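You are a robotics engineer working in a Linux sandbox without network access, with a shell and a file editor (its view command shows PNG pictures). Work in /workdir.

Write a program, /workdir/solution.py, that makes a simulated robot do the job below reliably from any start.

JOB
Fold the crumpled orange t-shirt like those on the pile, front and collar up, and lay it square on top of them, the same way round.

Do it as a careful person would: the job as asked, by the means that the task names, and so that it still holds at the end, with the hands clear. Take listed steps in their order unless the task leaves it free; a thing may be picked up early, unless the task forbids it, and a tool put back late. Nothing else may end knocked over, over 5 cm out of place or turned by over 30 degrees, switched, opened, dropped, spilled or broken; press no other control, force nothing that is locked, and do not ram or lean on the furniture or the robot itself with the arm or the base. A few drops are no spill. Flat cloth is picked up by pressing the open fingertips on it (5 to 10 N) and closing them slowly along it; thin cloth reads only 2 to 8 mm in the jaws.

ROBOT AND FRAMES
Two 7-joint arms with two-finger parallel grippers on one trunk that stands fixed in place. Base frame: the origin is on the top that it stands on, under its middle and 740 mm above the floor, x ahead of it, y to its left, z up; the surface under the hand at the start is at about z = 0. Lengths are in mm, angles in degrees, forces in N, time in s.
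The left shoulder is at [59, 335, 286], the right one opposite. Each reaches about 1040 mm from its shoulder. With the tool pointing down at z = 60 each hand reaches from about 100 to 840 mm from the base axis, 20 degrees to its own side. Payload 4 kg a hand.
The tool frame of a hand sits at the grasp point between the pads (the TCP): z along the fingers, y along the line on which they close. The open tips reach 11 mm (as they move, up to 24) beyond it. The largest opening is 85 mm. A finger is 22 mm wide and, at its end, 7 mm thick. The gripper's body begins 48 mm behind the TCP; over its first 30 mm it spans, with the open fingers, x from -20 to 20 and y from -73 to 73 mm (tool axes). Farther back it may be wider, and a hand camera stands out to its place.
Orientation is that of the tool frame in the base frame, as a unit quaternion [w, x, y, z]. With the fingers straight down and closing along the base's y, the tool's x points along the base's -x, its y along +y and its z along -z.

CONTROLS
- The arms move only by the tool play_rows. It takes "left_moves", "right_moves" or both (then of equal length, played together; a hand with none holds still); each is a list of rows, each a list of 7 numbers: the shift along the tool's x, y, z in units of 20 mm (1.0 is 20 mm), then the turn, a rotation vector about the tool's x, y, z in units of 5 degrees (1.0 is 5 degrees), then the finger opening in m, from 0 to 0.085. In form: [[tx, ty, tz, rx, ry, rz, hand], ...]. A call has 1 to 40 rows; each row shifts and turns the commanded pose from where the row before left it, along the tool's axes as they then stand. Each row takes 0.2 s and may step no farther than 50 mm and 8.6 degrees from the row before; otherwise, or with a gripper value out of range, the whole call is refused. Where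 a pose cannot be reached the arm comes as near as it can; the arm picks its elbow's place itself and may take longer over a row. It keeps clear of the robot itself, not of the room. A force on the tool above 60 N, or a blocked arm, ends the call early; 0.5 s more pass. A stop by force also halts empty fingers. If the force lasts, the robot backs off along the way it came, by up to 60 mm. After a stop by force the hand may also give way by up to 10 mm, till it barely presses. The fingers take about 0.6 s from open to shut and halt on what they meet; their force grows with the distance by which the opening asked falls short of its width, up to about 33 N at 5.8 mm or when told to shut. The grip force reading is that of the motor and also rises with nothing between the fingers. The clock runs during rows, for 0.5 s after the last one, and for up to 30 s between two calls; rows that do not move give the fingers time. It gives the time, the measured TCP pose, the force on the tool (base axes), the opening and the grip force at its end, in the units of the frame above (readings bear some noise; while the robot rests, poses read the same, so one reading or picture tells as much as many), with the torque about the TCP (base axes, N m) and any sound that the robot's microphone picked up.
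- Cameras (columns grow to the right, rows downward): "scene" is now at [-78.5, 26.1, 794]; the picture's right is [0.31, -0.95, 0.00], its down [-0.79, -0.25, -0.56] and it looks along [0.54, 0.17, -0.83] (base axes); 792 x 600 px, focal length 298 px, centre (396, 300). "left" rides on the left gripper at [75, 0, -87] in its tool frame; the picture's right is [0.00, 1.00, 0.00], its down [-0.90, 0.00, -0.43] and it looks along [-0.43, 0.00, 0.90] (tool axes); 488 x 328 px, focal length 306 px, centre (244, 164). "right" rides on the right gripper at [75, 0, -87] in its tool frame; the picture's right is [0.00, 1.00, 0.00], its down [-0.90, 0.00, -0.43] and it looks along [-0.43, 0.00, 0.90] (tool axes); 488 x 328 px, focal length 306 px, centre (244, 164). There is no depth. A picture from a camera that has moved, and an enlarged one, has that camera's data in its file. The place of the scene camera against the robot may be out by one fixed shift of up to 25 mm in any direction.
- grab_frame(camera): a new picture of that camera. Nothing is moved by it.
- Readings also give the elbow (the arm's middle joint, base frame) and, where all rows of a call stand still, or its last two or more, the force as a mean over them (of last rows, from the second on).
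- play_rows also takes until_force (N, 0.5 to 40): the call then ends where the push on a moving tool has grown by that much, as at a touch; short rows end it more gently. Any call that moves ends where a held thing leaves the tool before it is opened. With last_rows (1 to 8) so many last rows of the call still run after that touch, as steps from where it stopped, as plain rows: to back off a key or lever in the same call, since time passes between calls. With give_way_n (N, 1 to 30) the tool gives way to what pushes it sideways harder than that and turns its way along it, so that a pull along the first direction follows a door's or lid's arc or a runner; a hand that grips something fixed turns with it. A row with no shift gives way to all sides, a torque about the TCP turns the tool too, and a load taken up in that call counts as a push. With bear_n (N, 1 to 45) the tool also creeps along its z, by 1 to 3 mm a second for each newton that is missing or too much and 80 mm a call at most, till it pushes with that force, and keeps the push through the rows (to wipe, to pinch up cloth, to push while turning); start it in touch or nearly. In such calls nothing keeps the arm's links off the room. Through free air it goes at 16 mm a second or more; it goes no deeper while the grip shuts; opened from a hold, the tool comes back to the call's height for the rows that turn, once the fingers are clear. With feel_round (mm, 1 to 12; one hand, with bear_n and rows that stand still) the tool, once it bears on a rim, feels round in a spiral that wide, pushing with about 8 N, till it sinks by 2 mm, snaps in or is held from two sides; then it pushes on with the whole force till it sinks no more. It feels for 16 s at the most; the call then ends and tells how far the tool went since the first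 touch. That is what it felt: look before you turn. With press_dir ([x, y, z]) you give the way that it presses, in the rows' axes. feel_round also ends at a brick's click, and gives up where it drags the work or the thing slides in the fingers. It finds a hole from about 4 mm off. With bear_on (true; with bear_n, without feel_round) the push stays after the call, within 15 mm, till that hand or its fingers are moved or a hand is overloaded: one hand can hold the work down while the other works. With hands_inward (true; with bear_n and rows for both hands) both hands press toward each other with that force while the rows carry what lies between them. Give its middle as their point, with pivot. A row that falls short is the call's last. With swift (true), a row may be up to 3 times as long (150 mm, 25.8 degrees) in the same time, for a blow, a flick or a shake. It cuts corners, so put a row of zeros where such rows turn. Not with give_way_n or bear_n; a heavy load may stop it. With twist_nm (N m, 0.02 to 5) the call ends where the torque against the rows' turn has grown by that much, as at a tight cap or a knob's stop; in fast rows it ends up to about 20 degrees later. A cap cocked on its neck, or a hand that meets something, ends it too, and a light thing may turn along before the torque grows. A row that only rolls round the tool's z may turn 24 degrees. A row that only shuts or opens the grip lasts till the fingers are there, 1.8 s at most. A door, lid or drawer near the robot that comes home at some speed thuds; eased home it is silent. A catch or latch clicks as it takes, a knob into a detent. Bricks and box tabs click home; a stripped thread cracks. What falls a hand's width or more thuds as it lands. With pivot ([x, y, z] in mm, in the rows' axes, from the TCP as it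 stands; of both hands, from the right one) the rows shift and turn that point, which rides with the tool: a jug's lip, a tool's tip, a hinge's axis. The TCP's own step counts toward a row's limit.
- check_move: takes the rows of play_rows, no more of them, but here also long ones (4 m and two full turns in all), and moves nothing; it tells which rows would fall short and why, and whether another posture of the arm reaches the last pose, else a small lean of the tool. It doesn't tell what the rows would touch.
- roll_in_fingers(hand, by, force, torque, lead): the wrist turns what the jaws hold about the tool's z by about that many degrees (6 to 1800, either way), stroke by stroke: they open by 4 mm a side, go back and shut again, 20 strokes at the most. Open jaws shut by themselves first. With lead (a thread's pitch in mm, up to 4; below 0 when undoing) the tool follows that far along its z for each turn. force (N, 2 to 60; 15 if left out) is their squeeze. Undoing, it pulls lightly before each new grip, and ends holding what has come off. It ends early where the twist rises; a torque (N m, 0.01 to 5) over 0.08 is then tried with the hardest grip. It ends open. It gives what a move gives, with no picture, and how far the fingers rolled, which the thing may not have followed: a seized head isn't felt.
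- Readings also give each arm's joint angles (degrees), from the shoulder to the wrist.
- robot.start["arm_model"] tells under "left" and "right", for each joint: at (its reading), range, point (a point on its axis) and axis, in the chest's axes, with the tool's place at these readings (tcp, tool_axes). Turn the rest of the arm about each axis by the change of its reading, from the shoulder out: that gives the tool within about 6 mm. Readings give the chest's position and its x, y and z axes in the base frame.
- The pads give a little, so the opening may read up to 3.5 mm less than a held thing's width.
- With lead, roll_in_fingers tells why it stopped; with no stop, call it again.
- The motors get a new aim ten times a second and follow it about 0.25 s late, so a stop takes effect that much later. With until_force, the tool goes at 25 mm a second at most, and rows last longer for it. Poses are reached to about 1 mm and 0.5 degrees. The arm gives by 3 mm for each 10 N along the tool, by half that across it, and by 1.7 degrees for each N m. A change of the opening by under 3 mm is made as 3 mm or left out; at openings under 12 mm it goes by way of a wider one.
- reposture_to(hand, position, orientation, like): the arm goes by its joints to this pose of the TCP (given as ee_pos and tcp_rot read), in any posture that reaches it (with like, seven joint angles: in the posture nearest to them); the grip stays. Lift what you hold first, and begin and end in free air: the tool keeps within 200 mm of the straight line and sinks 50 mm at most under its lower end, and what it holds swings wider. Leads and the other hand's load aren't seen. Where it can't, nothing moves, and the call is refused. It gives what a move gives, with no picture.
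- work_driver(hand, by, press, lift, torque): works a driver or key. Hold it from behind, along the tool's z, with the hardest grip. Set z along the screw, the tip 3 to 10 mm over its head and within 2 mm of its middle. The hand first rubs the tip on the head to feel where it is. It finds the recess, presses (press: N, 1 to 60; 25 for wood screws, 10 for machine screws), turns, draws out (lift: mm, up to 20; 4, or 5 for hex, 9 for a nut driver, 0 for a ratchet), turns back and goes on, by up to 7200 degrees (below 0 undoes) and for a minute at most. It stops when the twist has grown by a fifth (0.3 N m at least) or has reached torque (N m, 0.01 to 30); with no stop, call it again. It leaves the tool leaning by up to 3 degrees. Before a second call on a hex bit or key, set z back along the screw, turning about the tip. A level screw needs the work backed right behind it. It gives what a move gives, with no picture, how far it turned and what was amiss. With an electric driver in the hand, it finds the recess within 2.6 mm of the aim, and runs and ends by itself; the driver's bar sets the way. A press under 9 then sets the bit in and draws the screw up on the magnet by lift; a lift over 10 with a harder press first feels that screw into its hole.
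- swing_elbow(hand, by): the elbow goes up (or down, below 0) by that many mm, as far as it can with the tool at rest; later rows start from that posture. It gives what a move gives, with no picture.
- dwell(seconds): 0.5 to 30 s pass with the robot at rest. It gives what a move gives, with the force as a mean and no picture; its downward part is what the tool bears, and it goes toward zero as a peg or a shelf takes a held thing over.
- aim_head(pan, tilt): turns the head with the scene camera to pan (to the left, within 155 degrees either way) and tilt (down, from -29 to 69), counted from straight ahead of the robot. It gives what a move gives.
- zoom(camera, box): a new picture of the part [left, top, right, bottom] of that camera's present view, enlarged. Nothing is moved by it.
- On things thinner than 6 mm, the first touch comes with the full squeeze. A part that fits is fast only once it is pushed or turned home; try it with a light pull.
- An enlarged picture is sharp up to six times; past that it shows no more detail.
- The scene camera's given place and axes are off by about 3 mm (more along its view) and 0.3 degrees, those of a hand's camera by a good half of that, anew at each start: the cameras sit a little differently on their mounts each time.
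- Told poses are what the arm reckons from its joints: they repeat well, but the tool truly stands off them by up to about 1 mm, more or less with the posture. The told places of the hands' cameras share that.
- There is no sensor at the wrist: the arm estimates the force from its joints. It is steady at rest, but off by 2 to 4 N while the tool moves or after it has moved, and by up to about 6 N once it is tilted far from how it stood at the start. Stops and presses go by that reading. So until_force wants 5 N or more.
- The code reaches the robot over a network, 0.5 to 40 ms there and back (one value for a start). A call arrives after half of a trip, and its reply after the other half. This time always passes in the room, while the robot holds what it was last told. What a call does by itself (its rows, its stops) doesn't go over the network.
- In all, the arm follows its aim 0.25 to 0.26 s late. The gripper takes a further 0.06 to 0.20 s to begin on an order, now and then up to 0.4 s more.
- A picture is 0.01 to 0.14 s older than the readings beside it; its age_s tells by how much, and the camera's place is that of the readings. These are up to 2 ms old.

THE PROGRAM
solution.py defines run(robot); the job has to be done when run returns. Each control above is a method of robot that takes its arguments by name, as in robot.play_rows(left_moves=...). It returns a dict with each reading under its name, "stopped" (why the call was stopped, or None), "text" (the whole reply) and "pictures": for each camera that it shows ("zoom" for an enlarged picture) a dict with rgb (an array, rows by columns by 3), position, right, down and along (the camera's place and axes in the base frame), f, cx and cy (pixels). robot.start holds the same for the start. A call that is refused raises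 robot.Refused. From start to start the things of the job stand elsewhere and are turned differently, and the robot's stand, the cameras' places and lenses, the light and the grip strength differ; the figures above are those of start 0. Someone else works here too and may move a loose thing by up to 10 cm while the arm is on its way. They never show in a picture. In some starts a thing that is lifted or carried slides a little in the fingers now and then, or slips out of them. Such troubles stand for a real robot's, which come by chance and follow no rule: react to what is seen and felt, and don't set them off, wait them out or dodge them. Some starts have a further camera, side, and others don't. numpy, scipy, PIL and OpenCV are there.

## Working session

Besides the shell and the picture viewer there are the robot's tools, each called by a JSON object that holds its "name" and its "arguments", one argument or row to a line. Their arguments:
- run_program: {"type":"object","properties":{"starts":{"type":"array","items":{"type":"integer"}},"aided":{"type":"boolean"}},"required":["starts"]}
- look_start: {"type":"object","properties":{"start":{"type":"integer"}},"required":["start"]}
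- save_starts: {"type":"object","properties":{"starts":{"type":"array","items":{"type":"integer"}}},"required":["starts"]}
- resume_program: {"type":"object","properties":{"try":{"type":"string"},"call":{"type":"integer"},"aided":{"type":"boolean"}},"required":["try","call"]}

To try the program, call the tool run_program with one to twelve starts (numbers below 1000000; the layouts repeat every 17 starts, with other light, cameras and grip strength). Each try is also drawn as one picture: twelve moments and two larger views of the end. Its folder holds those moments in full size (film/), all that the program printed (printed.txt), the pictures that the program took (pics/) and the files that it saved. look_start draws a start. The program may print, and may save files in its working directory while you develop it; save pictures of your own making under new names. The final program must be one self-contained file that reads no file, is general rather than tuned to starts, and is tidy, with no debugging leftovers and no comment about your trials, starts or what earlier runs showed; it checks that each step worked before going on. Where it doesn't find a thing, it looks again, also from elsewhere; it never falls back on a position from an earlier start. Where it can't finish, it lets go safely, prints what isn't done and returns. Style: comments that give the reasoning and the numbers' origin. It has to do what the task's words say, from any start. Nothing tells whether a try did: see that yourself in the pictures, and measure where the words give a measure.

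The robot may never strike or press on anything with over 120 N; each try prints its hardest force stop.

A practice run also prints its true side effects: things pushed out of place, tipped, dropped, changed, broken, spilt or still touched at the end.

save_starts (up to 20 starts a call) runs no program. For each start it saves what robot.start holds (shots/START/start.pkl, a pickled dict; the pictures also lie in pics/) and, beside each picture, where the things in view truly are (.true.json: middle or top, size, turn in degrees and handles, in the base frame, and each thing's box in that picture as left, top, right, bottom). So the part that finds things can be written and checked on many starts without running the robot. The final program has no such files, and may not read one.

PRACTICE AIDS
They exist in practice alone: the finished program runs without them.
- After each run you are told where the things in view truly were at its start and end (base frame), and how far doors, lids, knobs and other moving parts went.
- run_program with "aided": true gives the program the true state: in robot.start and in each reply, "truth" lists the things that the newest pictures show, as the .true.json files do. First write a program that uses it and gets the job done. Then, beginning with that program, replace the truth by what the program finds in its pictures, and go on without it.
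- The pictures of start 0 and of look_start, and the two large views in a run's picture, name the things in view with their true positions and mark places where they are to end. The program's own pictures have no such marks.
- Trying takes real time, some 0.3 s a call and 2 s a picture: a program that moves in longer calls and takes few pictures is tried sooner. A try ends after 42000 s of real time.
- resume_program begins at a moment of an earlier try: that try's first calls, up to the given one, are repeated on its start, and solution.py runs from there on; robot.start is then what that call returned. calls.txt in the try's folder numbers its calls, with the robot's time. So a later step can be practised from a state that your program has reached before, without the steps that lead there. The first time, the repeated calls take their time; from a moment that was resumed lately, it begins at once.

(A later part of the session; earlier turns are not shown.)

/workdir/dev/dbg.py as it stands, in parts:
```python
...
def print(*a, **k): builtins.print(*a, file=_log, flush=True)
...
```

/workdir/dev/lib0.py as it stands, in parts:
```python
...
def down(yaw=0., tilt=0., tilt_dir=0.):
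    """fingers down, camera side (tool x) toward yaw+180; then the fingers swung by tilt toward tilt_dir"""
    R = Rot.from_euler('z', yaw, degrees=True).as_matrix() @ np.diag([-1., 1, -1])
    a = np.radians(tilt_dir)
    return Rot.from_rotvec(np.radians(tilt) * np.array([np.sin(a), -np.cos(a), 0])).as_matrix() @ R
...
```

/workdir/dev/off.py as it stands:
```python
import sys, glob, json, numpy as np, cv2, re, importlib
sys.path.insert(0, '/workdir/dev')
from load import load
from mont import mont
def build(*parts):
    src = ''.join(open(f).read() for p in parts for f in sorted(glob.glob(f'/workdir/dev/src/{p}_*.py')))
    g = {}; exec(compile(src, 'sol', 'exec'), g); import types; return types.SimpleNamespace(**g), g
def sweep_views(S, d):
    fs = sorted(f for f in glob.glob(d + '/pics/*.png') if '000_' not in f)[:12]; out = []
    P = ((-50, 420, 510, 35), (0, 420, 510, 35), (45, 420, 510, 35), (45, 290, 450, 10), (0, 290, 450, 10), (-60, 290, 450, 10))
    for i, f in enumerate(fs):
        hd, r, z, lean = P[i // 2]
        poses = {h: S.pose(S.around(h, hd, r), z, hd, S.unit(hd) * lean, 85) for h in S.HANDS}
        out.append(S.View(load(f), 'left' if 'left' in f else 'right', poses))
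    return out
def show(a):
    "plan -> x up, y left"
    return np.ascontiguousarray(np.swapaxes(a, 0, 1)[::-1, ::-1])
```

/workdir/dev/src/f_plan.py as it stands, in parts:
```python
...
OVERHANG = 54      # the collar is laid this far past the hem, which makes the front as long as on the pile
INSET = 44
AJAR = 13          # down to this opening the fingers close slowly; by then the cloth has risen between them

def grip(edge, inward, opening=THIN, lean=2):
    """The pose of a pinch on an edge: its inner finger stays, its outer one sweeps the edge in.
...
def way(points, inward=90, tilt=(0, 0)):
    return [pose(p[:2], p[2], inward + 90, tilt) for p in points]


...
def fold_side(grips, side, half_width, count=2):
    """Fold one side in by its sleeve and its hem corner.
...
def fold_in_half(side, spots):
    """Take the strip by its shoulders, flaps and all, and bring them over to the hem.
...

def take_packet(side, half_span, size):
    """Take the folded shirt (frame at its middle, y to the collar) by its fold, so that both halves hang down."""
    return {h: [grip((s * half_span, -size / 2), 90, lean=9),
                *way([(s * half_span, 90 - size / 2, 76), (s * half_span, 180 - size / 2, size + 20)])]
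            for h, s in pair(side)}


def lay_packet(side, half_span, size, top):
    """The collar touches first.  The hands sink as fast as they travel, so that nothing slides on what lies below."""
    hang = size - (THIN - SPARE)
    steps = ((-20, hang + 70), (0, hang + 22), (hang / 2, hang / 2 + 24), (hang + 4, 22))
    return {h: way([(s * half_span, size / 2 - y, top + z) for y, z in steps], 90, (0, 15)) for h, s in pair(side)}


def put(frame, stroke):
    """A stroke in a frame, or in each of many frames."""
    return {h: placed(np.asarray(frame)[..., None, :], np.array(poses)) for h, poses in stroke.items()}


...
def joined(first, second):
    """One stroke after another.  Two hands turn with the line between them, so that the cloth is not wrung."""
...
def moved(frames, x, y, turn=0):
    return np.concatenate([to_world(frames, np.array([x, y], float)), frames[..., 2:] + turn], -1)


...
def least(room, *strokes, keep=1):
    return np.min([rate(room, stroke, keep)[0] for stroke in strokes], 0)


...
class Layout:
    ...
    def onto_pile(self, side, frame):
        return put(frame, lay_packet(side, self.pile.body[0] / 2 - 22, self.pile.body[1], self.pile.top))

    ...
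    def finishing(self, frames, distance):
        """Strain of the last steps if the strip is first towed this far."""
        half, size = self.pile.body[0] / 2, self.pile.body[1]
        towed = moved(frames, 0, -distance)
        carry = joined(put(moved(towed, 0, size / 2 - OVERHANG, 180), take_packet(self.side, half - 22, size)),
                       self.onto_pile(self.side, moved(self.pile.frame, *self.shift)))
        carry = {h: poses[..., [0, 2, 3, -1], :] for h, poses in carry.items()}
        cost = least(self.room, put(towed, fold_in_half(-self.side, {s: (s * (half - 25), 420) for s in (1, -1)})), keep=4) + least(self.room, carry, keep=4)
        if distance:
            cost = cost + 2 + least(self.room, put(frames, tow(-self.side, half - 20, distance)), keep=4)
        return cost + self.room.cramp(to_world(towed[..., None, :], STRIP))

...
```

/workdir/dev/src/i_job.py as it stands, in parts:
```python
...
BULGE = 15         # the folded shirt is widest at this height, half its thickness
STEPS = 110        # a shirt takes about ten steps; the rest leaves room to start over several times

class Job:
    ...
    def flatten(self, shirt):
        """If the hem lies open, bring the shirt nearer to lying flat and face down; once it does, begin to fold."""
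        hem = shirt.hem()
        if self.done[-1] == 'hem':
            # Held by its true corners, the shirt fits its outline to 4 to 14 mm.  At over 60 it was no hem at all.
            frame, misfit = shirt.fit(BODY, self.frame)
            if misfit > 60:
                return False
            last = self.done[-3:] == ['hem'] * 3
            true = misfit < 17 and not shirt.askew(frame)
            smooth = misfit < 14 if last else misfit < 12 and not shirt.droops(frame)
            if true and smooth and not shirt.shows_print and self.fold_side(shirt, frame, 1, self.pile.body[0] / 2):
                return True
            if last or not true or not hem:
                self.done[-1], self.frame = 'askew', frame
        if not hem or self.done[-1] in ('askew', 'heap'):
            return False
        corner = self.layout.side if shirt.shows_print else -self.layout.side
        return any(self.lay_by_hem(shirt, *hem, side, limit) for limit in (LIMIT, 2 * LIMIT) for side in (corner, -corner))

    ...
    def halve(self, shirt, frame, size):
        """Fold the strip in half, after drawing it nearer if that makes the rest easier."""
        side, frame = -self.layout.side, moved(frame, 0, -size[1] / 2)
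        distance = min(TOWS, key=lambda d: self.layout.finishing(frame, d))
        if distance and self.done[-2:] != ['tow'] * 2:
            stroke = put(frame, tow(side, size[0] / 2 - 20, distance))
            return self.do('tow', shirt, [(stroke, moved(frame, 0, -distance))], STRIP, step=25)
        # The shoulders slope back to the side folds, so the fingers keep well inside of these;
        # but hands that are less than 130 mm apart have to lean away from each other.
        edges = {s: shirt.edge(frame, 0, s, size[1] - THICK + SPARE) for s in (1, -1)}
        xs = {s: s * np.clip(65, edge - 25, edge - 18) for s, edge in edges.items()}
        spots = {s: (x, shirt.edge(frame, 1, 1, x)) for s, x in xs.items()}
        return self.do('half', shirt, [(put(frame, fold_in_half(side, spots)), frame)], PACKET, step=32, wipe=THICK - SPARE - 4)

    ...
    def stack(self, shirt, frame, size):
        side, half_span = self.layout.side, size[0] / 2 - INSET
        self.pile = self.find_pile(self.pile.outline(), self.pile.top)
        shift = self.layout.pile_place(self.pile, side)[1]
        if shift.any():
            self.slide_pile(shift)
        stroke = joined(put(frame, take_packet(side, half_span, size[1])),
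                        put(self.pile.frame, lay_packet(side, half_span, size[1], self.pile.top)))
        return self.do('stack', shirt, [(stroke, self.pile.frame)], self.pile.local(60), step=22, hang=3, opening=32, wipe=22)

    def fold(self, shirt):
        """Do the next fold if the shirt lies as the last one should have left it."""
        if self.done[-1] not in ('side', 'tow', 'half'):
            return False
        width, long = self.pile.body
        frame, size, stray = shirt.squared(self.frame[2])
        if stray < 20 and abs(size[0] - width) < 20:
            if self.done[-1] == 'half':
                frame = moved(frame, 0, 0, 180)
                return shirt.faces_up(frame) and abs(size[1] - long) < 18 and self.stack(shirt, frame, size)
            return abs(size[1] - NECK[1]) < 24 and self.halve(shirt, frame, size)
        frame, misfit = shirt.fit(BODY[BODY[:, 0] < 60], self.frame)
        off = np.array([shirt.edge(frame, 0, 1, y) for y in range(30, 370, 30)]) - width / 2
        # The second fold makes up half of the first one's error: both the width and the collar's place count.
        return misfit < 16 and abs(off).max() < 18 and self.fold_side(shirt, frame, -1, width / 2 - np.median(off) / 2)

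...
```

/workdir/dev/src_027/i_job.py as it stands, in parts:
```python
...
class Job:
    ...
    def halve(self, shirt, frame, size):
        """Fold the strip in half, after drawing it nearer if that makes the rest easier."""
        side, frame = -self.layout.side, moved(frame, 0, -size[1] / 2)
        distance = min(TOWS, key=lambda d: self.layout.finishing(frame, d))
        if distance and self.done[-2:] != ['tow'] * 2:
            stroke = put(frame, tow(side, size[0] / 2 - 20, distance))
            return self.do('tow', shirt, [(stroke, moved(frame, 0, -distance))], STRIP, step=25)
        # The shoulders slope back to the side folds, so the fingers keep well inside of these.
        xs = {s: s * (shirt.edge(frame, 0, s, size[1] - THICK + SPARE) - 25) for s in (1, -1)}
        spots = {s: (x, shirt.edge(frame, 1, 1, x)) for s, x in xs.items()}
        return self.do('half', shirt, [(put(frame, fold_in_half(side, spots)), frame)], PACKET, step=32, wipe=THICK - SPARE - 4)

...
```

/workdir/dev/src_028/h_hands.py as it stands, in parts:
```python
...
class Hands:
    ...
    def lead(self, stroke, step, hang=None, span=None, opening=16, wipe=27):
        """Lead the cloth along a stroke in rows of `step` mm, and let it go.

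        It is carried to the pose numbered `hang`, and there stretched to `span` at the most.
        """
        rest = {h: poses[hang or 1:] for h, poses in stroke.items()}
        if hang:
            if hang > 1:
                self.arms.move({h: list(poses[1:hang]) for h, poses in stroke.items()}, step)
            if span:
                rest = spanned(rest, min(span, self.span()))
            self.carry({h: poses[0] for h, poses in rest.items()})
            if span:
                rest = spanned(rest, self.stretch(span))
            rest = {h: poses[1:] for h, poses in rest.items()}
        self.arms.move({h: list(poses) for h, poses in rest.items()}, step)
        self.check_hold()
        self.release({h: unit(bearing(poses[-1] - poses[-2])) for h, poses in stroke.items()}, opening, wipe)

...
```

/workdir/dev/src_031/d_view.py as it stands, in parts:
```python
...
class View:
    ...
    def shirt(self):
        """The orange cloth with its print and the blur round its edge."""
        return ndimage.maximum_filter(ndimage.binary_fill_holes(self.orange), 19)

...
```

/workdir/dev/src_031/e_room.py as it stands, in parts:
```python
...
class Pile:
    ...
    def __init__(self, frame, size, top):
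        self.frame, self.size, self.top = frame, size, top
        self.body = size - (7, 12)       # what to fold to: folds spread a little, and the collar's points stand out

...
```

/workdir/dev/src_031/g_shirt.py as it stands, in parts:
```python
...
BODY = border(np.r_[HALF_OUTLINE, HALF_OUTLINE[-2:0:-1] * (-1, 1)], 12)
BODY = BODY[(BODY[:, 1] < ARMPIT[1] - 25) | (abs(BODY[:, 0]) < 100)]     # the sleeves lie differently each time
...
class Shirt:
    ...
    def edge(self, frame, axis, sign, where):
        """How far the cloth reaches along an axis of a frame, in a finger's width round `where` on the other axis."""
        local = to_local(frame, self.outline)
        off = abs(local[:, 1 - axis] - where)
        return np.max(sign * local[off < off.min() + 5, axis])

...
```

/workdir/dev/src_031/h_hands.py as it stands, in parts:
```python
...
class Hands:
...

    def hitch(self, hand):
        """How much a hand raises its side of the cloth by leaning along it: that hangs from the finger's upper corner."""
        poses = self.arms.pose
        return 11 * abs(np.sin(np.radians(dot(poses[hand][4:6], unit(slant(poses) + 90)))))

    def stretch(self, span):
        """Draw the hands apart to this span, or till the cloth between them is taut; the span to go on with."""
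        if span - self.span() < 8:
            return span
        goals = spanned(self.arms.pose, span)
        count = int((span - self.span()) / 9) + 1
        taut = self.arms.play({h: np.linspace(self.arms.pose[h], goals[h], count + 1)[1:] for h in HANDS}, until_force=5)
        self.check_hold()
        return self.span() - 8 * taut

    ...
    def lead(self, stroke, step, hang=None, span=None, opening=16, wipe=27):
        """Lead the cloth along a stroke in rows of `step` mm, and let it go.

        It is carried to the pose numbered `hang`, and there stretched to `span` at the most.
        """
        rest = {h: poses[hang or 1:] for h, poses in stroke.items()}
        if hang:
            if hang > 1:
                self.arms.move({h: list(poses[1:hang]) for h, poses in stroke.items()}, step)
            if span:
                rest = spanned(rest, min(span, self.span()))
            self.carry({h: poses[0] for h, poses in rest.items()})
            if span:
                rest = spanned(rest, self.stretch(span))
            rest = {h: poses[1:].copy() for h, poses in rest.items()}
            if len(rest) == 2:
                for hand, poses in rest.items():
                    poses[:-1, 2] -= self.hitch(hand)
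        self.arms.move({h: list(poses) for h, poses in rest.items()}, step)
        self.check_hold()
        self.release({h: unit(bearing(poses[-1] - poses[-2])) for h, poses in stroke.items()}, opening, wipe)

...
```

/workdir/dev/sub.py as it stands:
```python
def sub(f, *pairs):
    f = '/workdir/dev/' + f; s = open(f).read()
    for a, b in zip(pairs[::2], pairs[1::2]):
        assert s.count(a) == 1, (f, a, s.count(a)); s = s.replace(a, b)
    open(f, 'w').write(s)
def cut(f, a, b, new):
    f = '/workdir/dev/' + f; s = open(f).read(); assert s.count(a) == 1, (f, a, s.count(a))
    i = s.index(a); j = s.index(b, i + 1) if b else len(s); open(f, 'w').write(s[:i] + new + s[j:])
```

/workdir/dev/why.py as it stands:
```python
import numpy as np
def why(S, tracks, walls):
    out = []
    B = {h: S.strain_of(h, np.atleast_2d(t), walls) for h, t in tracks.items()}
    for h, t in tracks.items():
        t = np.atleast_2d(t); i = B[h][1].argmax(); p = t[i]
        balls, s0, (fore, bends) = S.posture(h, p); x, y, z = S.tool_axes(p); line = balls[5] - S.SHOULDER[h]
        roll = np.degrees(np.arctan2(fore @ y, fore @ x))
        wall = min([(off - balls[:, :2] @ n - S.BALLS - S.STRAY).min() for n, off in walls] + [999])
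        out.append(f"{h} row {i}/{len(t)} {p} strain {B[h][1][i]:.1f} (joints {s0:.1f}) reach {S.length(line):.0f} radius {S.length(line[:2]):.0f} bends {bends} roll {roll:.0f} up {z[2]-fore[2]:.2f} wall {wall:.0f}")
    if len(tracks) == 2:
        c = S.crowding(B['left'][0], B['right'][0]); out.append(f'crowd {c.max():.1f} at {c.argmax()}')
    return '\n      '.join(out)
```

```bash
cd /workdir/dev; for d in ../runs/031_start* ../runs/028_start*; do echo -n "${d##*/}: "; grep -E "find_pile|thing.*folded.*31.0\]" $d/log.txt | sed -E "s/.*find_pile \{'frame': array\((\[[^]]*\])\), 'size': array\((\[[^]]*\])\).*/M\1\2/; s/.*'centre': (\[[^]]*\]).*'yaw': ([-0-9.]*).*/T\1 \2/" | tr -d '.' | tr -s ' ' | tr '\n' ' '; echo; done; cat t8all.sh; sed -n 1,60p t8.py
```

```text
031_start153: T[6550, 4840, 310] 460 M[653, 481, 47][193, 231] M[656, 483, 47][192, 231] 
031_start154: T[6550, 4840, 310] 460 M[656, 483, 47][192, 230] M[657, 485, 47][191, 230] 
031_start155: T[1290, -5550, 310] -890 M[ 129, -553, -90][188, 228] M[ 131, -557, -88][191, 228] T[2860, -5170, 310] -730 M[ 286, -516, -72][191, 226] 
031_start156: T[6550, 4840, 310] 460 M[658, 482, 47][189, 225] M[657, 484, 47][189, 227] 
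031_start157: T[6550, 4840, 310] 460 M[654, 482, 47][190, 227] M[655, 482, 48][189, 228] 
031_start158: T[6550, 4840, 310] 460 M[655, 482, 47][191, 230] M[656, 480, 47][193, 231] 
031_start162: T[790, -5050, 310] -890 M[ 74, -502, -90][190, 226] M[ 77, -505, -90][192, 228] T[2730, -4800, 310] -770 M[ 271, -480, -76][188, 227] T[1000, -5250, 310] -760 
031_start164: T[1290, -5550, 310] -890 M[ 130, -553, -90][192, 230] M[ 130, -554, -90][190, 230] T[2880, -5310, 310] -770 M[ 286, -535, -77][192, 226] 
031_start166: T[6550, 4840, 310] 460 M[656, 482, 47][190, 227] M[655, 484, 47][190, 229] 
031_start167: T[6190, 4480, 310] 460 M[620, 447, 47][189, 227] M[619, 446, 47][189, 227] 
031_start168: T[6550, 4840, 310] 460 M[654, 481, 47][188, 226] M[654, 481, 47][189, 227] 
031_start169: T[6550, 4840, 310] 460 M[657, 479, 47][190, 228] M[659, 481, 48][190, 229] 
028_start104: T[1290, -5550, 310] -890 M[ 129, -557, -90][188, 224] M[ 127, -558, -87][193, 228] T[2820, -5190, 310] -750 M[ 284, -522, -74][191, 225] T[1310, -5670, 310] -720 
028_start111: T[790, -5050, 310] -890 M[ 80, -503, -90][192, 230] M[ 80, -504, -88][189, 227] T[2780, -4750, 310] -780 M[ 278, -476, -77][188, 227] M[ 282, -489, -73][222, 243] 
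028_start113: T[1290, -5550, 310] -890 M[ 127, -553, -89][189, 225] M[ 133, -552, -90][190, 228] T[2510, -5370, 310] -800 M[ 250, -537, -79][193, 225] T[1370, -5640, 310] -780 
028_start121: T[1290, -5550, 310] -890 M[ 129, -553, -90][188, 228] 
028_start128: T[790, -5050, 310] -890 M[ 82, -503, -90][192, 226] M[ 83, -501, -90][188, 228] T[2830, -4910, 310] -820 M[ 280, -491, -80][188, 226] T[890, -5270, 310] -800 T[740, -5000, 310] -750 
028_start130: T[1290, -5550, 310] -890 M[ 123, -557, -89][189, 223] M[ 131, -551, -90][188, 228] T[2490, -5400, 310] -810 M[ 245, -546, -81][191, 224] 
028_start47: T[6550, 4840, 310] 460 M[654, 482, 47][190, 229] M[655, 482, 47][191, 229] 
028_start49: T[6550, 4840, 310] 460 M[657, 480, 47][189, 225] M[659, 482, 47][190, 227] 
028_start50: T[6550, 4840, 310] 460 M[654, 482, 47][192, 228] M[654, 482, 47][191, 229] 
028_start65: T[6190, 4480, 310] 460 M[620, 447, 47][190, 229] M[621, 448, 48][189, 228] 
028_start94: T[790, -5050, 310] -890 M[ 78, -504, -87][191, 232] M[ 78, -500, -90][194, 230] T[2780, -4900, 310] -820 M[ 276, -493, -81][188, 229] 
028_start96: T[1290, -5550, 310] -890 M[ 125, -557, -89][190, 226] M[ 128, -554, -88][193, 230] T[2830, -5230, 310] -760 M[ 281, -528, -76][193, 227] T[1300, -5660, 310] -740 
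(for a in "0 u" "2 u" "9 u" "14"; do python3 t8.py $a > /tmp/t8_${a% *}.txt 2>&1 & done; wait); for k in 0 2 9 14; do echo "## $k"; sed 's/np.float64//g; s/array//g' /tmp/t8_$k.txt | cut -c1-260; done
"""whole program on a kinematic robot with scripted silhouettes"""
from off import *
from fake import Fake
import time, inspect, os
from why import why
S, g = build('[a-i]'); np.set_printoptions(precision=0, suppress=True, linewidth=250)
k = int(sys.argv[1]); faceup = len(sys.argv) > 2
fr = {0: (655, 484, 46), 14: (619, 448, 46), 2: (129, -555, -89), 9: (79, -505, -89)}[k]
V = sweep_views(S, f'keep/{k}'); R = S.Room(V)
W = dict(pile=np.array(fr, float), shirt=S.Shirt(V, R, 20).outline, pr=None, z=4)
PR = np.array([(-35, -90), (35, -90), (0, -10)], float)
def hook(pic):
    im = np.full((328, 488, 3), (150, 140, 125), 'u1')
    rays = S.at(np.moveaxis(np.indices((328, 488))[::-1], 0, -1) - (243.5, 163.5), 306) @ np.array([pic['right'], pic['down'], pic['along']])
    def draw(poly, z, c):
        xy = pic['position'][:2] - rays[..., :2] * (pic['position'][2] - z) / np.minimum(rays[..., 2:], -1)
        im[S.look_up(S.filled(poly), xy)] = c
    if k in (2, 9): draw(max(R.outlines, key=S.area), 20, (110, 130, 145))
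    draw(S.to_world(W['pile'], S.box(92, -110, 110)), 38, (50, 90, 50)); draw(S.to_world(W['pile'], PR), 42, (200, 200, 200))
    draw(W['shirt'], W['z'], (170, 110, 40))
    if W['pr'] is not None: draw(W['pr'], W['z'], (200, 200, 200))
    return im
robot = Fake(k, R.walls); robot.hook = hook
sweep = S.Hands.sweep
def sw(self): sweep(self); return V
S.Hands.sweep = sw
FULL = np.r_[S.HALF_OUTLINE, S.HALF_OUTLINE[-2:0:-1] * (-1, 1)]
do = S.Job.do; rate = g['rate']; plan = S.Arms.plan; worst = []
def pl(self, *a, **kw):
    r = plan(self, *a, **kw); worst.append(round(float(r[1]), 1))
    if r[1] > float(os.environ.get('WHY', 999)) and (len(worst) < 2 or abs(worst[-2] - worst[-1]) > 1): print('   WHY', inspect.stack()[2].function, worst[-1], why(S, {h: r[0].get(h, self.pose[h]) for h in S.HANDS}, self.walls))
    return r
S.Arms.plan = pl
def notes():
    N = robot.notes; out = ''
    if N:
        for i, n in ((1, 'wall'), (2, 'arm'), (3, 'lim')): m = min(N, key=lambda x: x[i]); out += f' {n} {m[i]:.0f}({m[0]}{m[4] if i == 3 else ""})'
        out += f' err {max(n[5] for n in N):.0f} repost {robot.repost}'
    N.clear(); robot.repost = 0; return out
def pf(job, name, shirt, options, shape, *a, **kw):
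    global faceup
    L = job.layout; t = robot.r['t']; c = time.process_time(); print('   look', worst, notes()); worst.clear()
    rs = [rate(job.room, o)[0] for o, _ in options]
    ok = do(job, name, shirt, options, shape, *a, **kw)
    print(name, ok, 'rating', round(min(rs), 1), 'plans', worst, 't', t, '->', robot.r['t'], 'cpu', round(time.process_time() - c, 1), notes()); worst.clear()
    if not ok: return ok
    W['pr'] = None
    if name in ('heap', 'tip'):
        n = 290 if name == 'heap' else 470
        W['shirt'] = S.to_world(job.frame, np.array([(0, -20), (70, 120), (80, n - 70), (-50, n), (-80, n - 150), (-50, 80)]))
    elif name == 'spread':
        W['shirt'] = S.to_world(L.spread, np.array([(-205, -15), (0, 50), (205, -15), (110, 220), (135, 250), (110, 330), (10, 290), (-170, 130)] if kw['span'] == 380 else [(-235, -10), (235, -10), (230, 60), (160, 70), (160, 325), (-160, 320), (-160, 70), (-230, 60)]))
    elif name in ('hem', 'turn'):
        st = options[0][0]; new = L.flat
        if name == 'turn':
            hh = min(S.HANDS, key=lambda h: S.to_local(W['f'], st[h][0][:2])[1]); new = S.sideways(L.spread, np.sign(S.to_local(L.spread, st[hh][-1][:2])[0]))
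        if 'f' in W and S.to_local(W['f'], st['left'][0][:2])[0] * S.to_local(new, st['left'][-1][:2])[0] < 0: faceup = not faceup
        W['shirt'] = S.to_world(new, FULL); W['f'] = new
        if faceup: W['pr'] = S.to_world(new, PR + (0, 330))
    elif name == 'side':
```

View /workdir/runs/032_start153/film.png

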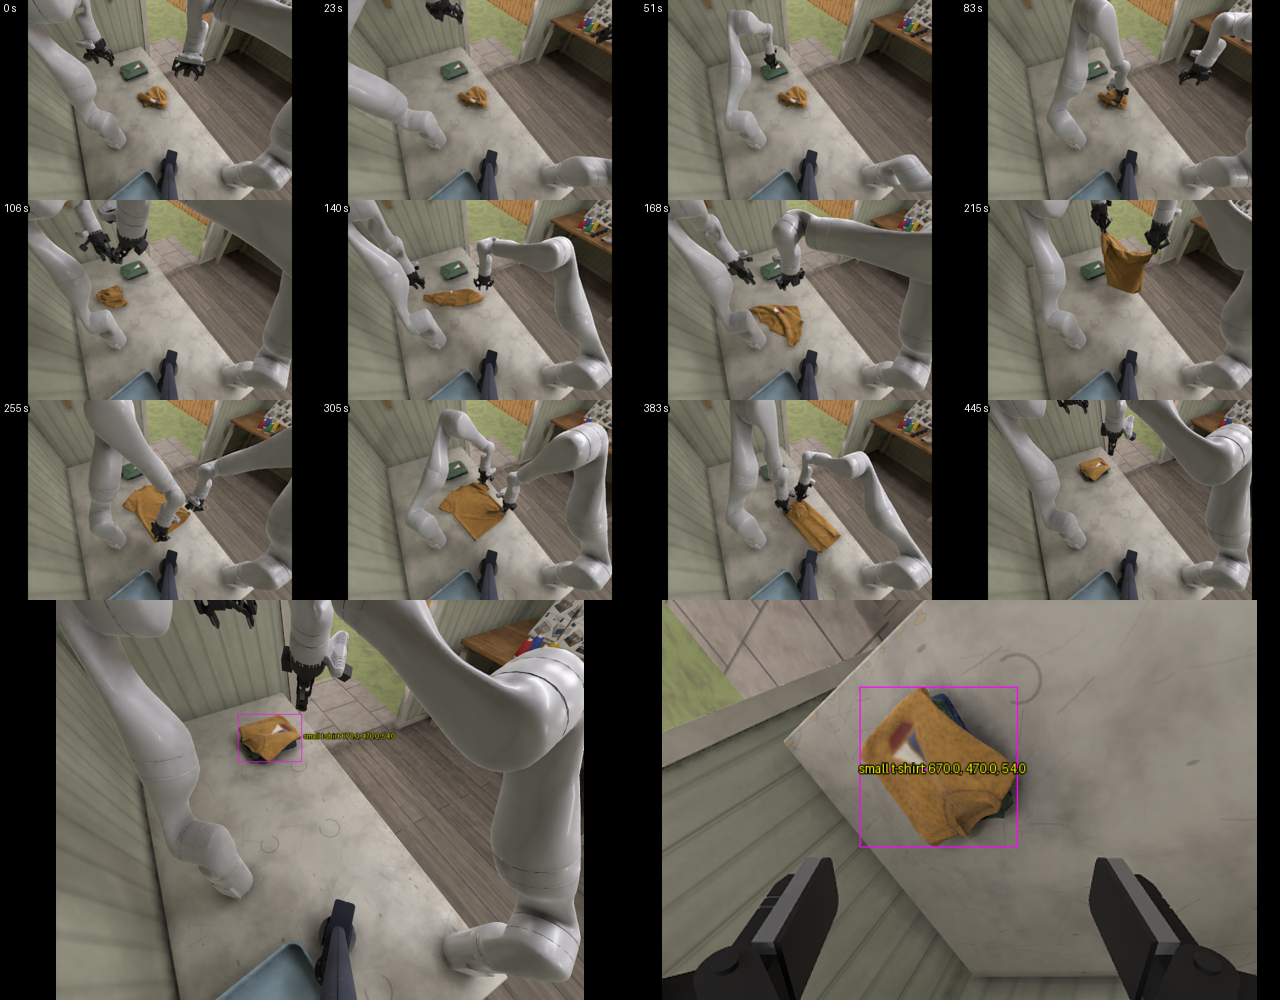

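```bash
cd /workdir/dev; python3 - <<'E'
from sub import *
sub('src/f_plan.py', "INSET = 44\n", "",
 "AJAR = 13 ", "ASIDE = 65         # from the middle to each of two hands side by side: any nearer, they would have to lean apart\nCREEP = 7          # while the folded shirt hangs and is laid down, its collar end moves about this far toward -x\nAJAR = 13 ",
 '''def take_packet(side, half_span, size):
    """Take the folded shirt (frame at its middle, y to the collar) by its fold, so that both halves hang down."""
    return {h: [grip((s * half_span, -size / 2), 90, lean=9),
                *way([(s * half_span, 90 - size / 2, 76), (s * half_span, 180 - size / 2, size + 20)])]''',
 '''def take_packet(side, size):
    """Take the folded shirt (frame at its middle, y to the collar) by its fold, so that both halves hang down.

    The hands keep well in from the corners: held there, the flaps would swing outward and widen it.
    """
    return {h: [grip((s * ASIDE, -size / 2), 90, lean=9),
                *way([(s * ASIDE, 90 - size / 2, 76), (s * ASIDE, 180 - size / 2, size + 20)])]''',
 "def lay_packet(side, half_span, size, top):", "def lay_packet(side, size, top):",
 "way([(s * half_span, size / 2 - y, top + z)", "way([(s * ASIDE, size / 2 - y, top + z)",
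 "lay_packet(side, self.pile.body[0] / 2 - 22, self.pile.body[1], self.pile.top)", "lay_packet(side, self.pile.body[1], self.pile.top)",
 "take_packet(self.side, half - 22, size)", "take_packet(self.side, size)",
 "        cost = least(self.room, put(towed, fold_in_half(-self.side, {s: (s * (half - 25), 420) for s in (1, -1)})), keep=4) + least(self.room, carry, keep=4)\n",
 "        fold = put(towed, fold_in_half(-self.side, {s: (s * ASIDE, 420) for s in (1, -1)}))\n        cost = least(self.room, fold, keep=4) + least(self.room, carry, keep=4)\n")
sub('src/e_room.py', "self.body = size - (7, 12)       #", "self.body = size - (14, 12)      #")
cut('src/h_hands.py', "    def hitch(self, hand):", "    def stretch(self, span):", "")
sub('src/h_hands.py', '''            rest = {h: poses[1:].copy() for h, poses in rest.items()}
            if len(rest) == 2:
                for hand, poses in rest.items():
                    poses[:-1, 2] -= self.hitch(hand)
''', '''            rest = {h: poses[1:] for h, poses in rest.items()}
''')
sub('src/i_job.py', "side, half_span = self.layout.side, size[0] / 2 - INSET", "side = self.layout.side",
 '''        stroke = joined(put(frame, take_packet(side, half_span, size[1])),
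                        put(self.pile.frame, lay_packet(side, half_span, size[1], self.pile.top)))
''', '''        goal = moved(self.pile.frame, CREEP / 2, 0, -np.degrees(CREEP / size[1]))
        stroke = joined(put(frame, take_packet(side, size[1])), put(goal, lay_packet(side, size[1], self.pile.top)))
''',
 '''        # The shoulders slope back to the side folds, so the fingers keep well inside of these;
        # but hands that are less than 130 mm apart have to lean away from each other.
''', '''        # The shoulders slope back to the side folds, so the fingers keep well inside of these.
''', "np.clip(65, edge - 25, edge - 18)", "np.clip(ASIDE, edge - 25, edge - 18)",
 "self.fold_side(shirt, frame, 1, self.pile.body[0] / 2)", "self.fold_side(shirt, frame, FIRST, self.pile.body[0] / 2 + FIRST * CREEP)",
 "BODY[BODY[:, 0] < 60]", "BODY[FIRST * BODY[:, 0] < 60]",
 "off = np.array([shirt.edge(frame, 0, 1, y) for y in range(30, 370, 30)]) - width / 2", "off = np.array([shirt.edge(frame, 0, FIRST, y) for y in range(30, 370, 30)]) - width / 2 - FIRST * CREEP",
 "self.fold_side(shirt, frame, -1, width / 2 - np.median(off) / 2)", "self.fold_side(shirt, frame, -FIRST, width / 2 - FIRST * CREEP - np.median(off) / 2)",
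 "STEPS = 110 ", "FIRST = 1\nSTEPS = 110 ")
E
grep -n "def stretch" -B6 src/h_hands.py; sed -n 60,100p t8.py; python3 why.py 2>&1 | head -3; grep -n "fell short" -B12 ../runs/031_start164/log.txt | cut -c1-250 | grep -v pic; grep -n "stopped in row 15" -B8 -A8 ../runs/031_start166/log.txt | cut -c1-330 | grep -v " pic "
```

```text
204-        self.arms.play(tracks)
205-        self.check_hold()
206-
207-    def span(self):
208-        return length(self.arms.pose['left'][:2] - self.arms.pose['right'][:2])
209-
210:    def stretch(self, span):
    elif name == 'side':
        loc = S.to_local(job.frame, S.border(W['shirt'], 5)); s = 1 if loc[:, 0].max() > 120 else -1; loc[:, 0] = s * np.minimum(s * loc[:, 0], 92); W['shirt'] = S.to_world(job.frame, loc)
    elif name == 'tow': W['shirt'] = W['shirt'] + (options[0][0]['left'][1] - options[0][0]['left'][0])[:2]
    elif name == 'half': W['shirt'] = S.to_world(job.frame, S.box(92, -50, 168)); W['pr'] = S.to_world(S.moved(job.frame, 0, 59, 180), PR); W['z'] = 8
    elif name == 'stack':
        W['shirt'] = S.to_world(W['pile'], np.array([(-94, -112), (94, -112), (94, 106), (50, 118), (28, 104), (-28, 104), (-50, 118), (-94, 106.)])); W['pr'] = S.to_world(W['pile'], PR); W['z'] = 50
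    return ok
S.Job.do = pf
push = S.Hands.push
def pu(self, pile, shift):
    push(self, pile, shift); print('push', shift, worst, robot.r['t'], notes()); worst.clear(); d = S.turned(shift, W['pile'][2]); W['pile'][:2] += d
    if W['z'] > 30: W['shirt'] = W['shirt'] + d; W['pr'] = W['pr'] + d
S.Hands.push = pu
lay = S.Layout.__init__
def ly(L, *a): lay(L, *a); print(vars(L.pile), {k: v for k, v in vars(L).items() if k not in ('room', 'pile')})
S.Layout.__init__ = ly
g['STEPS'] = int(os.environ.get('N', 14)); mp = S.Room.measure_pile; ims = []
def m2(self, view, near, top):
    r = mp(self, view, near, top)
    if r is None and os.environ.get('PIC'): ims.append((view.colour * (.4 + .6 * view.valid[..., None])).astype('u1')[..., ::-1]); print(view.eye, top); mont(ims, 'm.png', 3, 488, 328)
    return r
S.Room.measure_pile = m2
S.run(robot); print('end', robot.r['t'], time.process_time(), W['pile'], notes())
111-#84 [3086s t=205.8 cpu0.0] approach12  [256,-46,411] F[-2,-2,2] o67.2 g0 q[54,10,-4,77,-6,86,63] | [116,-108,120] F[-1,0,-1] o39.9 g0 q[73,14,-13,135,15,38,-132]
112-#85 [3090s t=209.3 cpu0.0] approach12  [345,-270,122] F[-1,0,2] o38.5 g0 q[61,60,-13,43,13,78,144] | [112,-108,120] F[0,-1,-1] o40.2 g0 q[87,14,-7,136,22,39,-147]
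114-   aim left [ 357. -250.    2.  145.    1.    2.   39.] moved 3
116-   aim right [127. -98.   2. 325.  13.  -6.  39.] moved -4
117-#88 [3109s t=210.7 cpu0.0] pinch4  [346,-268,25] F[-2,0,1] o38.8 g0 q[61,66,-13,48,14,68,143] | [111,-111,26] F[-2,-1,0] o40.2 g0 q[101,33,10,143,32,14,-159]
118-#89 [3172s t=212.7 cpu0.0] pinch7  [356,-253,25] F[-2,-3,7] o10.1 g0 q[59,64,-13,53,15,65,143] | [122,-96,27] F[-2,-2,5] o10.1 g0 q[96,33,7,140,32,16,-155]
119-#90 [3365s t=218.2 cpu0.0] pinch1  [358,-252,25] F[-3,0,6] o3.5 g24 q[59,64,-13,53,15,65,144] | [122,-95,27] F[-1,-2,8] o2.8 g7 q[97,33,8,140,32,15,-156]
120-#91 [3632s t=226.3 cpu0.0] carry36  [184,-295,445] F[-1,-1,2] o3.5 g24 q[78,32,16,44,-25,86,-59] | [448,-353,448] F[-2,-1,-1] o2.8 g7 q[99,-38,63,85,29,89,102]
121-#92 [3667s t=227.5 cpu0.0] stretch3  [175,-294,444] F[-1,0,1] o3.5 g24 q[79,31,16,45,-24,85,-59] | [457,-355,448] F[-3,0,0] o2.8 g7 q[101,-38,64,84,30,89,103]
122-#93 [3802s t=231.7 cpu0.0] lead20  [229,26,112] F[0,-2,2] o3.1 g24 q[75,23,18,121,-11,38,-39] | [519,-43,125] F[-2,0,0] o2.8 g7 q[175,-72,91,83,73,92,85]
123:Trying again: a move ended early: a hand fell short
57--- do ['tip'] t=108.0 rating 0.9
58-#46 [1105s t=111.4 cpu0.3] approach9  [301,387,121] F[1,2,0] o39.2 g0 q[-13,16,-4,132,7,40,8] | [150,8,260] F[0,1,1] o85.2 g0 q[54,10,-24,106,4,65,-5]
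60-   thing {'name': 'shallow wash basket', 'centre': [-211.0, 83.0, 28.0], 'size': [240.0, 260.0, 55.0], 'yaw': 53.0, 'tilt': 0, 'foot_top_z': [0.0, 55.0]}
61-   aim left [300. 407.   2. 355.  -7.   3.  39.] moved 0
62-#48 [1130s t=112.8 cpu0.0] pinch4  [301,386,25] F[1,1,0] o39.2 g0 q[-8,32,0,138,12,17,2] | [150,8,261] F[0,0,1] o85.2 g0 q[54,10,-24,106,4,65,-5]
63-#49 [1196s t=114.8 cpu0.0] pinch7  [302,406,26] F[0,-1,4] o13.6 g0 q[-13,32,0,137,14,17,6] | [150,8,261] F[0,0,1] o85.2 g0 q[54,10,-24,106,4,65,-5]
64-#50 [1245s t=116.1 cpu0.0] pinch1  [302,407,26] F[0,1,6] o0.8 g25 q[-14,32,-1,136,14,18,6] | [150,8,260] F[0,0,1] o85.2 g0 q[54,10,-24,106,4,65,-5]
65:#51 [1358s t=119.9 cpu0.0] carry16 stopped in row 15 (left hand): the held thing left the tool; the commanded pose is now the measured one [407,199,517] F[0,2,0] o0.0 g20 q[3,5,-16,63,-4,103,24] | [150,8,260] F[1,0,0] o85.2 g0 q[54,10,-24,106,4,65,-5]
66:Trying again: a move ended early: stopped in row 15 (left hand): the held thing left the tool; the commanded pose is now the measured one
67-#52 [1389s t=121.1 cpu0.0] let_go1  [407,198,516] F[0,1,-1] o38.8 g0 q[3,5,-16,64,-4,103,24] | [150,8,260] F[0,1,1] o85.2 g0 q[54,10,-24,106,4,65,-5]
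68-#53 [1392s t=121.9 cpu0.0] let_go1  [407,198,516] F[0,1,0] o38.8 g0 q[3,5,-16,64,-4,103,24] | [150,8,260] F[1,0,1] o85.2 g0 q[54,10,-24,106,4,65,-5]
69-== step after call 53 things [(array([664., 479.]), 397), (array([-203.,  139.]), 344)] ['heap', 'drop']
70-#54 [1395s t=124.6 cpu0.1] look_at7  [465,380,501] F[0,-1,0] o85.2 g0 q[-9,10,-2,59,0,103,0] | [316,228,418] F[0,0,1] o85.2 g0 q[51,18,-20,77,10,50,-7]
72-   hem None print
73--- do ['heap'] t=124.6 rating 0.5
74-#56 [1411s t=129.4 cpu0.5] approach12  [394,213,125] F[1,1,-1] o59.2 g0 q[14,22,-9,118,8,41,-29] | [475,-219,261] F[1,-1,1] o85.2 g0 q[13,19,-2,92,1,69,-1]
```

```bash
cd /workdir/dev; python3 - <<'E'
import re, glob
n=0
for d in sorted(sum([glob.glob(f'/workdir/runs/{r}_start*') for r in ('026','027','028','031')],[])):
    name=''
    for l in open(d+'/log.txt'):
        if l.startswith('-- do'): name=l.strip()
        if re.search(r'\] (carry|lead)\d', l):
            n+=1; qs=[list(map(int,q.split(','))) for q in re.findall(r'q\[([^\]]*)\]', l)]
            if any(abs(q[2])>55 or q[1]<-12 for q in qs): print(d[-12:], name, l.split('] ')[1].split()[0], qs)
print(n)
E
cat gaps.py | head -30; cat why.py
```

```text
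/026_start18 -- do ['half'] t=459.1 rating 6.6 lead17 [[109, 46, 69, 110, -53, 75, -175], [32, 32, -2, 115, -15, 54, -48]]
/026_start24 -- do ['half'] t=369.8 rating 6.5 lead16 [[121, 42, 89, 118, -38, 73, -175], [54, 24, 16, 106, -23, 56, -52]]
/026_start27 -- do ['half'] t=365.9 rating 7.6 lead16 [[123, 43, 92, 116, -38, 77, -175], [50, 20, 13, 112, -20, 53, -57]]
028_start113 -- do ['hem'] t=193.7 rating 8.2 carry35 [[78, 32, 15, 44, -25, 86, -58], [-65, 49, -126, 82, 46, 100, 87]]
028_start113 -- do ['hem'] t=193.7 rating 8.2 lead20 [[66, 33, 16, 131, -11, 24, -32], [14, 79, -76, 64, 74, 83, 94]]
028_start130 -- do ['hem'] t=638.7 rating 7.9 carry37 [[82, 32, 22, 45, -28, 86, -57], [-62, 45, -123, 81, 49, 102, 87]]
028_start130 -- do ['hem'] t=638.7 rating 7.9 lead20 [[71, 33, 22, 132, -18, 24, -25], [14, 78, -76, 65, 73, 82, 94]]
031_start164 -- do ['hem'] t=197.9 rating 8.4 carry36 [[78, 32, 16, 44, -25, 86, -59], [99, -38, 63, 85, 29, 89, 102]]
031_start164 -- do ['hem'] t=197.9 rating 8.4 lead20 [[75, 23, 18, 121, -11, 38, -39], [175, -72, 91, 83, 73, 92, 85]]
031_start164 -- do ['hem'] t=319.7 rating 4.6 carry35 [[79, 32, 19, 44, -27, 86, -58], [-63, 50, -127, 82, 48, 101, 86]]
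031_start164 -- do ['hem'] t=319.7 rating 4.6 lead20 [[69, 33, 19, 131, -14, 25, -30], [14, 80, -79, 64, 76, 85, 95]]
1146
from off import *
from kin import Arm
import pickle
S, g = build('[a-i]'); np.set_printoptions(precision=0, suppress=True, linewidth=250)
def state(k, line):
    st = pickle.load(open(f'/workdir/shots/{k}/start.pkl', 'rb')); out = {}
    for h, m in zip(S.HANDS, re.findall(r'\[(-?\d+,-?\d+,-?\d+)\] F\[.*?\] o([\d.]+) g\d+ q\[(.*?)\]', line)):
        out[h] = (Arm(st, h), np.array(eval(m[2]), float), np.array(eval(m[0]), float), float(m[1]))
    return out
if __name__ == '__main__':
  for k, n in ((21, 197), (29, 219), (29, 220), (1, 220)):
    line = [l for l in open(f'../runs/022_start{k}/log.txt') if l.startswith(f'#{n} ')][0]; B = {}
    for h, (A, q, p, o) in state(k, line).items():
        r = A.fk(q); tcp, R, P = r[0], r[1], r[2]
        x, z = R[:, 0], R[:, 2]; level = x + x[2] / (1 - z[2]) * (z - [0, 0, 1]); tip = p + S.tip_length(o) * z
        pose = S.pose(tip[:2], tip[2], S.bearing(level), S.unit(S.bearing(z)) * np.degrees(np.arccos(-z[2])), o)
        b = S.posture(h, pose)[0]; B[h] = np.r_[b, [p + s * (o / 2 + 8) * R[:, 1] for s in (1, -1)]]; print(k, n, h, pose, 'elbow off', P[3] - b[2], 'wrist', b[5])
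    rad = np.r_[S.BALLS, 18, 18]; G = np.linalg.norm(B['left'][:, None] - B['right'], axis=-1) - rad[:, None] - rad
    print('   ', [(tuple(int(v) for v in np.unravel_index(i, G.shape)), round(G.flat[i])) for i in np.argsort(G.ravel())[:6]])
import numpy as np
def why(S, tracks, walls):
    out = []
    B = {h: S.strain_of(h, np.atleast_2d(t), walls) for h, t in tracks.items()}
    for h, t in tracks.items():
        t = np.atleast_2d(t); i = B[h][1].argmax(); p = t[i]
        balls, s0, (fore, bends) = S.posture(h, p); x, y, z = S.tool_axes(p); line = balls[5] - S.SHOULDER[h]
        roll = np.degrees(np.arctan2(fore @ y, fore @ x))
        wall = min([(off - balls[:, :2] @ n - S.BALLS - S.STRAY).min() for n, off in walls] + [999])
        out.append(f"{h} row {i}/{len(t)} {p} strain {B[h][1][i]:.1f} (joints {s0:.1f}) reach {S.length(line):.0f} radius {S.length(line[:2]):.0f} bends {bends} roll {roll:.0f} up {z[2]-fore[2]:.2f} wall {wall:.0f}")
    if len(tracks) == 2:
        c = S.crowding(B['left'][0], B['right'][0]); out.append(f'crowd {c.max():.1f} at {c.argmax()}')
    return '\n      '.join(out)
```

```bash
cd /workdir/dev; cat t19.py fake.py; grep -n "== step\|-- do" ../runs/031_start164/log.txt | cut -c1-60; grep layout ../runs/031_start164/log.txt
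```

```text
"""t19.py run start call: replay the decision at a logged step on the kinematic robot"""
from off import *
from fake import Fake
from why import why
import zlib, base64, pickle
S, g = build('[a-i]'); np.set_printoptions(precision=0, suppress=True, linewidth=250)
dbg = open('dbg.py').read(); g.update(zlib=zlib, base64=base64, pickle=pickle); exec(dbg[dbg.index('def _restore'):dbg.index('_step = Job')], g)
d = f'/workdir/runs/{sys.argv[1]}_start{sys.argv[2]}'
plan = S.Arms.plan
def pl(self, *a, **kw):
    r = plan(self, *a, **kw); print('plan', round(r[1], 1), why(S, {h: r[0].get(h, self.pose[h]) for h in S.HANDS}, self.walls) if 9 < r[1] < 60 else ''); return r
S.Arms.plan = pl
def pinch(self, shirt, stroke, heap):
    print({h: p[0] for h, p in stroke.items()}); self.approach(stroke, {h: S.over(p[0]) for h, p in stroke.items()}); raise S.Trouble('ok')
S.Hands.pinch = pinch
for c in sys.argv[3:]:
    job = S.Job(Fake(int(sys.argv[2]) % 17)); g['_restore'](job, open(f'{d}/state_{c}.txt').read())
    for h in S.HANDS: job.hands.arms.straighten(h, S.AT_REST[h])
    n = min(n for n in (int(re.findall(r'shirt_(\d+)', f)[0]) for f in glob.glob(d + '/shirt_*.txt')) if n > int(c))
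    sh = object.__new__(S.Shirt); sh.trace(S.border(np.loadtxt(f'{d}/shirt_{n}.txt').reshape(-1, 2), 2))
    try: job.spread(sh)
    except S.Trouble as e: print(e)
"""kinematic stand-in for the robot, with the least-norm IK that the simulator uses"""
import numpy as np, pickle, inspect
from scipy.spatial.transform import Rotation as Rot
from kin import Arm
H = ('left', 'right')
def seg(a, b, n): return np.linspace(a, b, n)
class Fake:
    class Refused(Exception): pass
    def __init__(s, k, walls=()):
        s.start = pickle.load(open(f'/workdir/shots/{k}/start.pkl', 'rb')); s.r = {a: b for a, b in s.start.items() if a not in ('pictures', 'arm_model')}; s.hook = None
        s.A = {h: Arm(s.start, h) for h in H}; s.q = {h: np.array(s.start[h + '_joint angles'], float) for h in H}; s.walls = walls; s.notes = []; s.repost = 0; s.P = {}
        for h in H: s.put(h, *s.get(h))
    def get(s, h):
        q = s.r[h + '_tcp_rot']; return np.array(s.r[h + '_ee_pos'], float), Rot.from_quat([*q[1:], q[0]])
    def put(s, h, p, R):
        s.q[h], e, a, P = s.A[h].ik(p, R.as_matrix(), s.q[h], it=4, pull=0)
        if e > 3: s.q[h], e, a, P = s.A[h].ik(p, R.as_matrix(), s.q[h], it=20, pull=0)
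        z = R.as_matrix()[:, 2]; w = p - 310 * z
        s.P[h] = np.r_[seg(P[1], P[3], 6)[2:], seg(P[3], w, 5)[1:], seg(w, p - 95 * z, 4)[1:]]
        q = R.as_quat(); s.r = dict(s.r); s.r[h + '_ee_pos'] = p.tolist(); s.r[h + '_tcp_rot'] = [q[3], *q[:3]]
        s.r[h + '_joint angles'] = s.q[h].tolist(); s.r[h + '_elbow'] = P[3].tolist(); return e
    def play_rows(s, **k):
        n = len(k.get('left_moves') or k['right_moves']); assert n <= 40; wall = arm = lim = 999; err = 0
        for i in range(n):
            for h in H:
                if h + '_moves' not in k: continue
                r = np.array(k[h + '_moves'][i]); p, R = s.get(h)
                if np.linalg.norm(r[:3]) * 20 > 50 or np.linalg.norm(r[3:6]) * 5 > 8.6: raise s.Refused(f'row too long {r}')
                err = max(err, s.put(h, p + R.apply(r[:3] * 20), R * Rot.from_rotvec(r[3:6] * 5, degrees=True))); s.r[h + '_opening'] = max(r[6] * 1000, 2.); s.r[h + '_finger_force'] = 33.
                L = s.A[h].lim; m = np.minimum(s.q[h] - L[:, 0], L[:, 1] - s.q[h])
                if m.min() < lim: lim, which = m.min(), f'{h[0]}{m.argmin() + 1}'
                for nrm, off in s.walls: wall = min(wall, off - (s.P[h][:, :2] @ nrm).max() - 48)
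            arm = min(arm, np.linalg.norm(s.P['left'][:, None] - s.P['right'], axis=-1).min() - 92)
            if 'until_force' in k and n > 12 and len(k) == 2 and p[2] < 66: s.r['stopped'] = 'touch'; break
        else: s.r['stopped'] = None
        who = [x.function for x in inspect.stack(0)[1:8] if x.function not in ('play', 'move', 'travel', '<lambda>')][0]
        s.notes.append((who, wall, arm, lim, which, err)); s.r['t'] = round(s.r['t'] + n * .2 + .5, 1); return s.r
    def reposture_to(s, hand, position, orientation, like):
        s.q[hand] = np.array(like); s.put(hand, np.array(position), Rot.from_quat([*orientation[1:], orientation[0]])); s.r['t'] += 3; s.repost += 1
        assert abs(s.q[hand] - like).max() < 6, (s.q[hand], like); return s.r
    def dwell(s, seconds): s.r = dict(s.r); s.r['t'] += seconds; return s.r
    def grab_frame(s, camera):
        p, R = s.get(camera); M = R.as_matrix()
        pic = dict(position=p + M @ [75, 0, -87], right=M[:, 1], down=M @ [-.9017, 0, -.4323], along=M @ [-.4323, 0, .9017], f=306., cx=244., cy=164., rgb=np.zeros((328, 488, 3), 'u1'))
        if s.hook: pic['rgb'] = s.hook(pic)
        return dict(s.r, pictures={camera: pic})
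34:== step after call 27 things [(array([434., 331.]), 713),
38:-- do ['heap'] t=67.4 rating 0.6
48:== step after call 38 things [(array([434., 331.]), 713),
56:-- do ['tip'] t=103.3 rating 0.5
67:== step after call 52 things [(array([434., 331.]), 713),
71:-- do ['spread'] t=132.4 rating 2.1
86:== step after call 66 things [(array([437., 335.]), 712),
90:-- do ['spread'] t=164.5 rating 2.7
105:== step after call 80 things [(array([450., 328.]), 707)
109:-- do ['hem'] t=197.9 rating 8.4
127:== step after call 96 things [(array([453., 328.]), 703)
133:-- do ['hem'] t=248.8 rating 2.4
146:== step after call 110 things [(array([458., 330.]), 695
155:-- do ['spread'] t=282.3 rating 1.5
171:== step after call 129 things [(array([461., 347.]), 679
175:-- do ['hem'] t=319.7 rating 4.6
191:== step after call 144 things [(array([462., 349.]), 679
201:-- do ['hem'] t=361.5 rating 2.7
216:== step after call 161 things [(array([455., 350.]), 674
225:-- do ['hem'] t=408.4 rating 1.6
238:== step after call 176 things [(array([453., 345.]), 673
245:-- do ['side'] t=441.0 rating 3.1
257:== step after call 188 things [(array([457., 349.]), 674
264:-- do ['side'] t=468.0 rating 0.1
277:== step after call 202 things [(array([457., 350.]), 673
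281:-- do ['half'] t=493.4 rating 1.5
293:== step after call 213 things [(array([457., 350.]), 673
318:-- do ['stack'] t=534.7 rating 1.2
334:== step after call 242 things [(array([448., 347.]), 661
layout {'shift': array([  0., 160.]), 'side': -1, 'flat': array([399., 110., 170.]), 'drags': {'left': array([406.,  89., 184.]), 'right': array([ 476., -464.,    6.])}, 'spread': array([399.,  40., 146.]), 'spread_side': 1, 'planned_cramp': np.float64(0.09000000357627869)}
layout {'shift': array([0., 0.]), 'side': -1, 'flat': array([399., 124., 170.]), 'drags': {'left': array([504., 124., 174.]), 'right': array([ 476., -366.,   10.])}, 'spread': array([406.,  40., 144.]), 'spread_side': 1, 'planned_cramp': np.float64(0.3223027475178242)}
```

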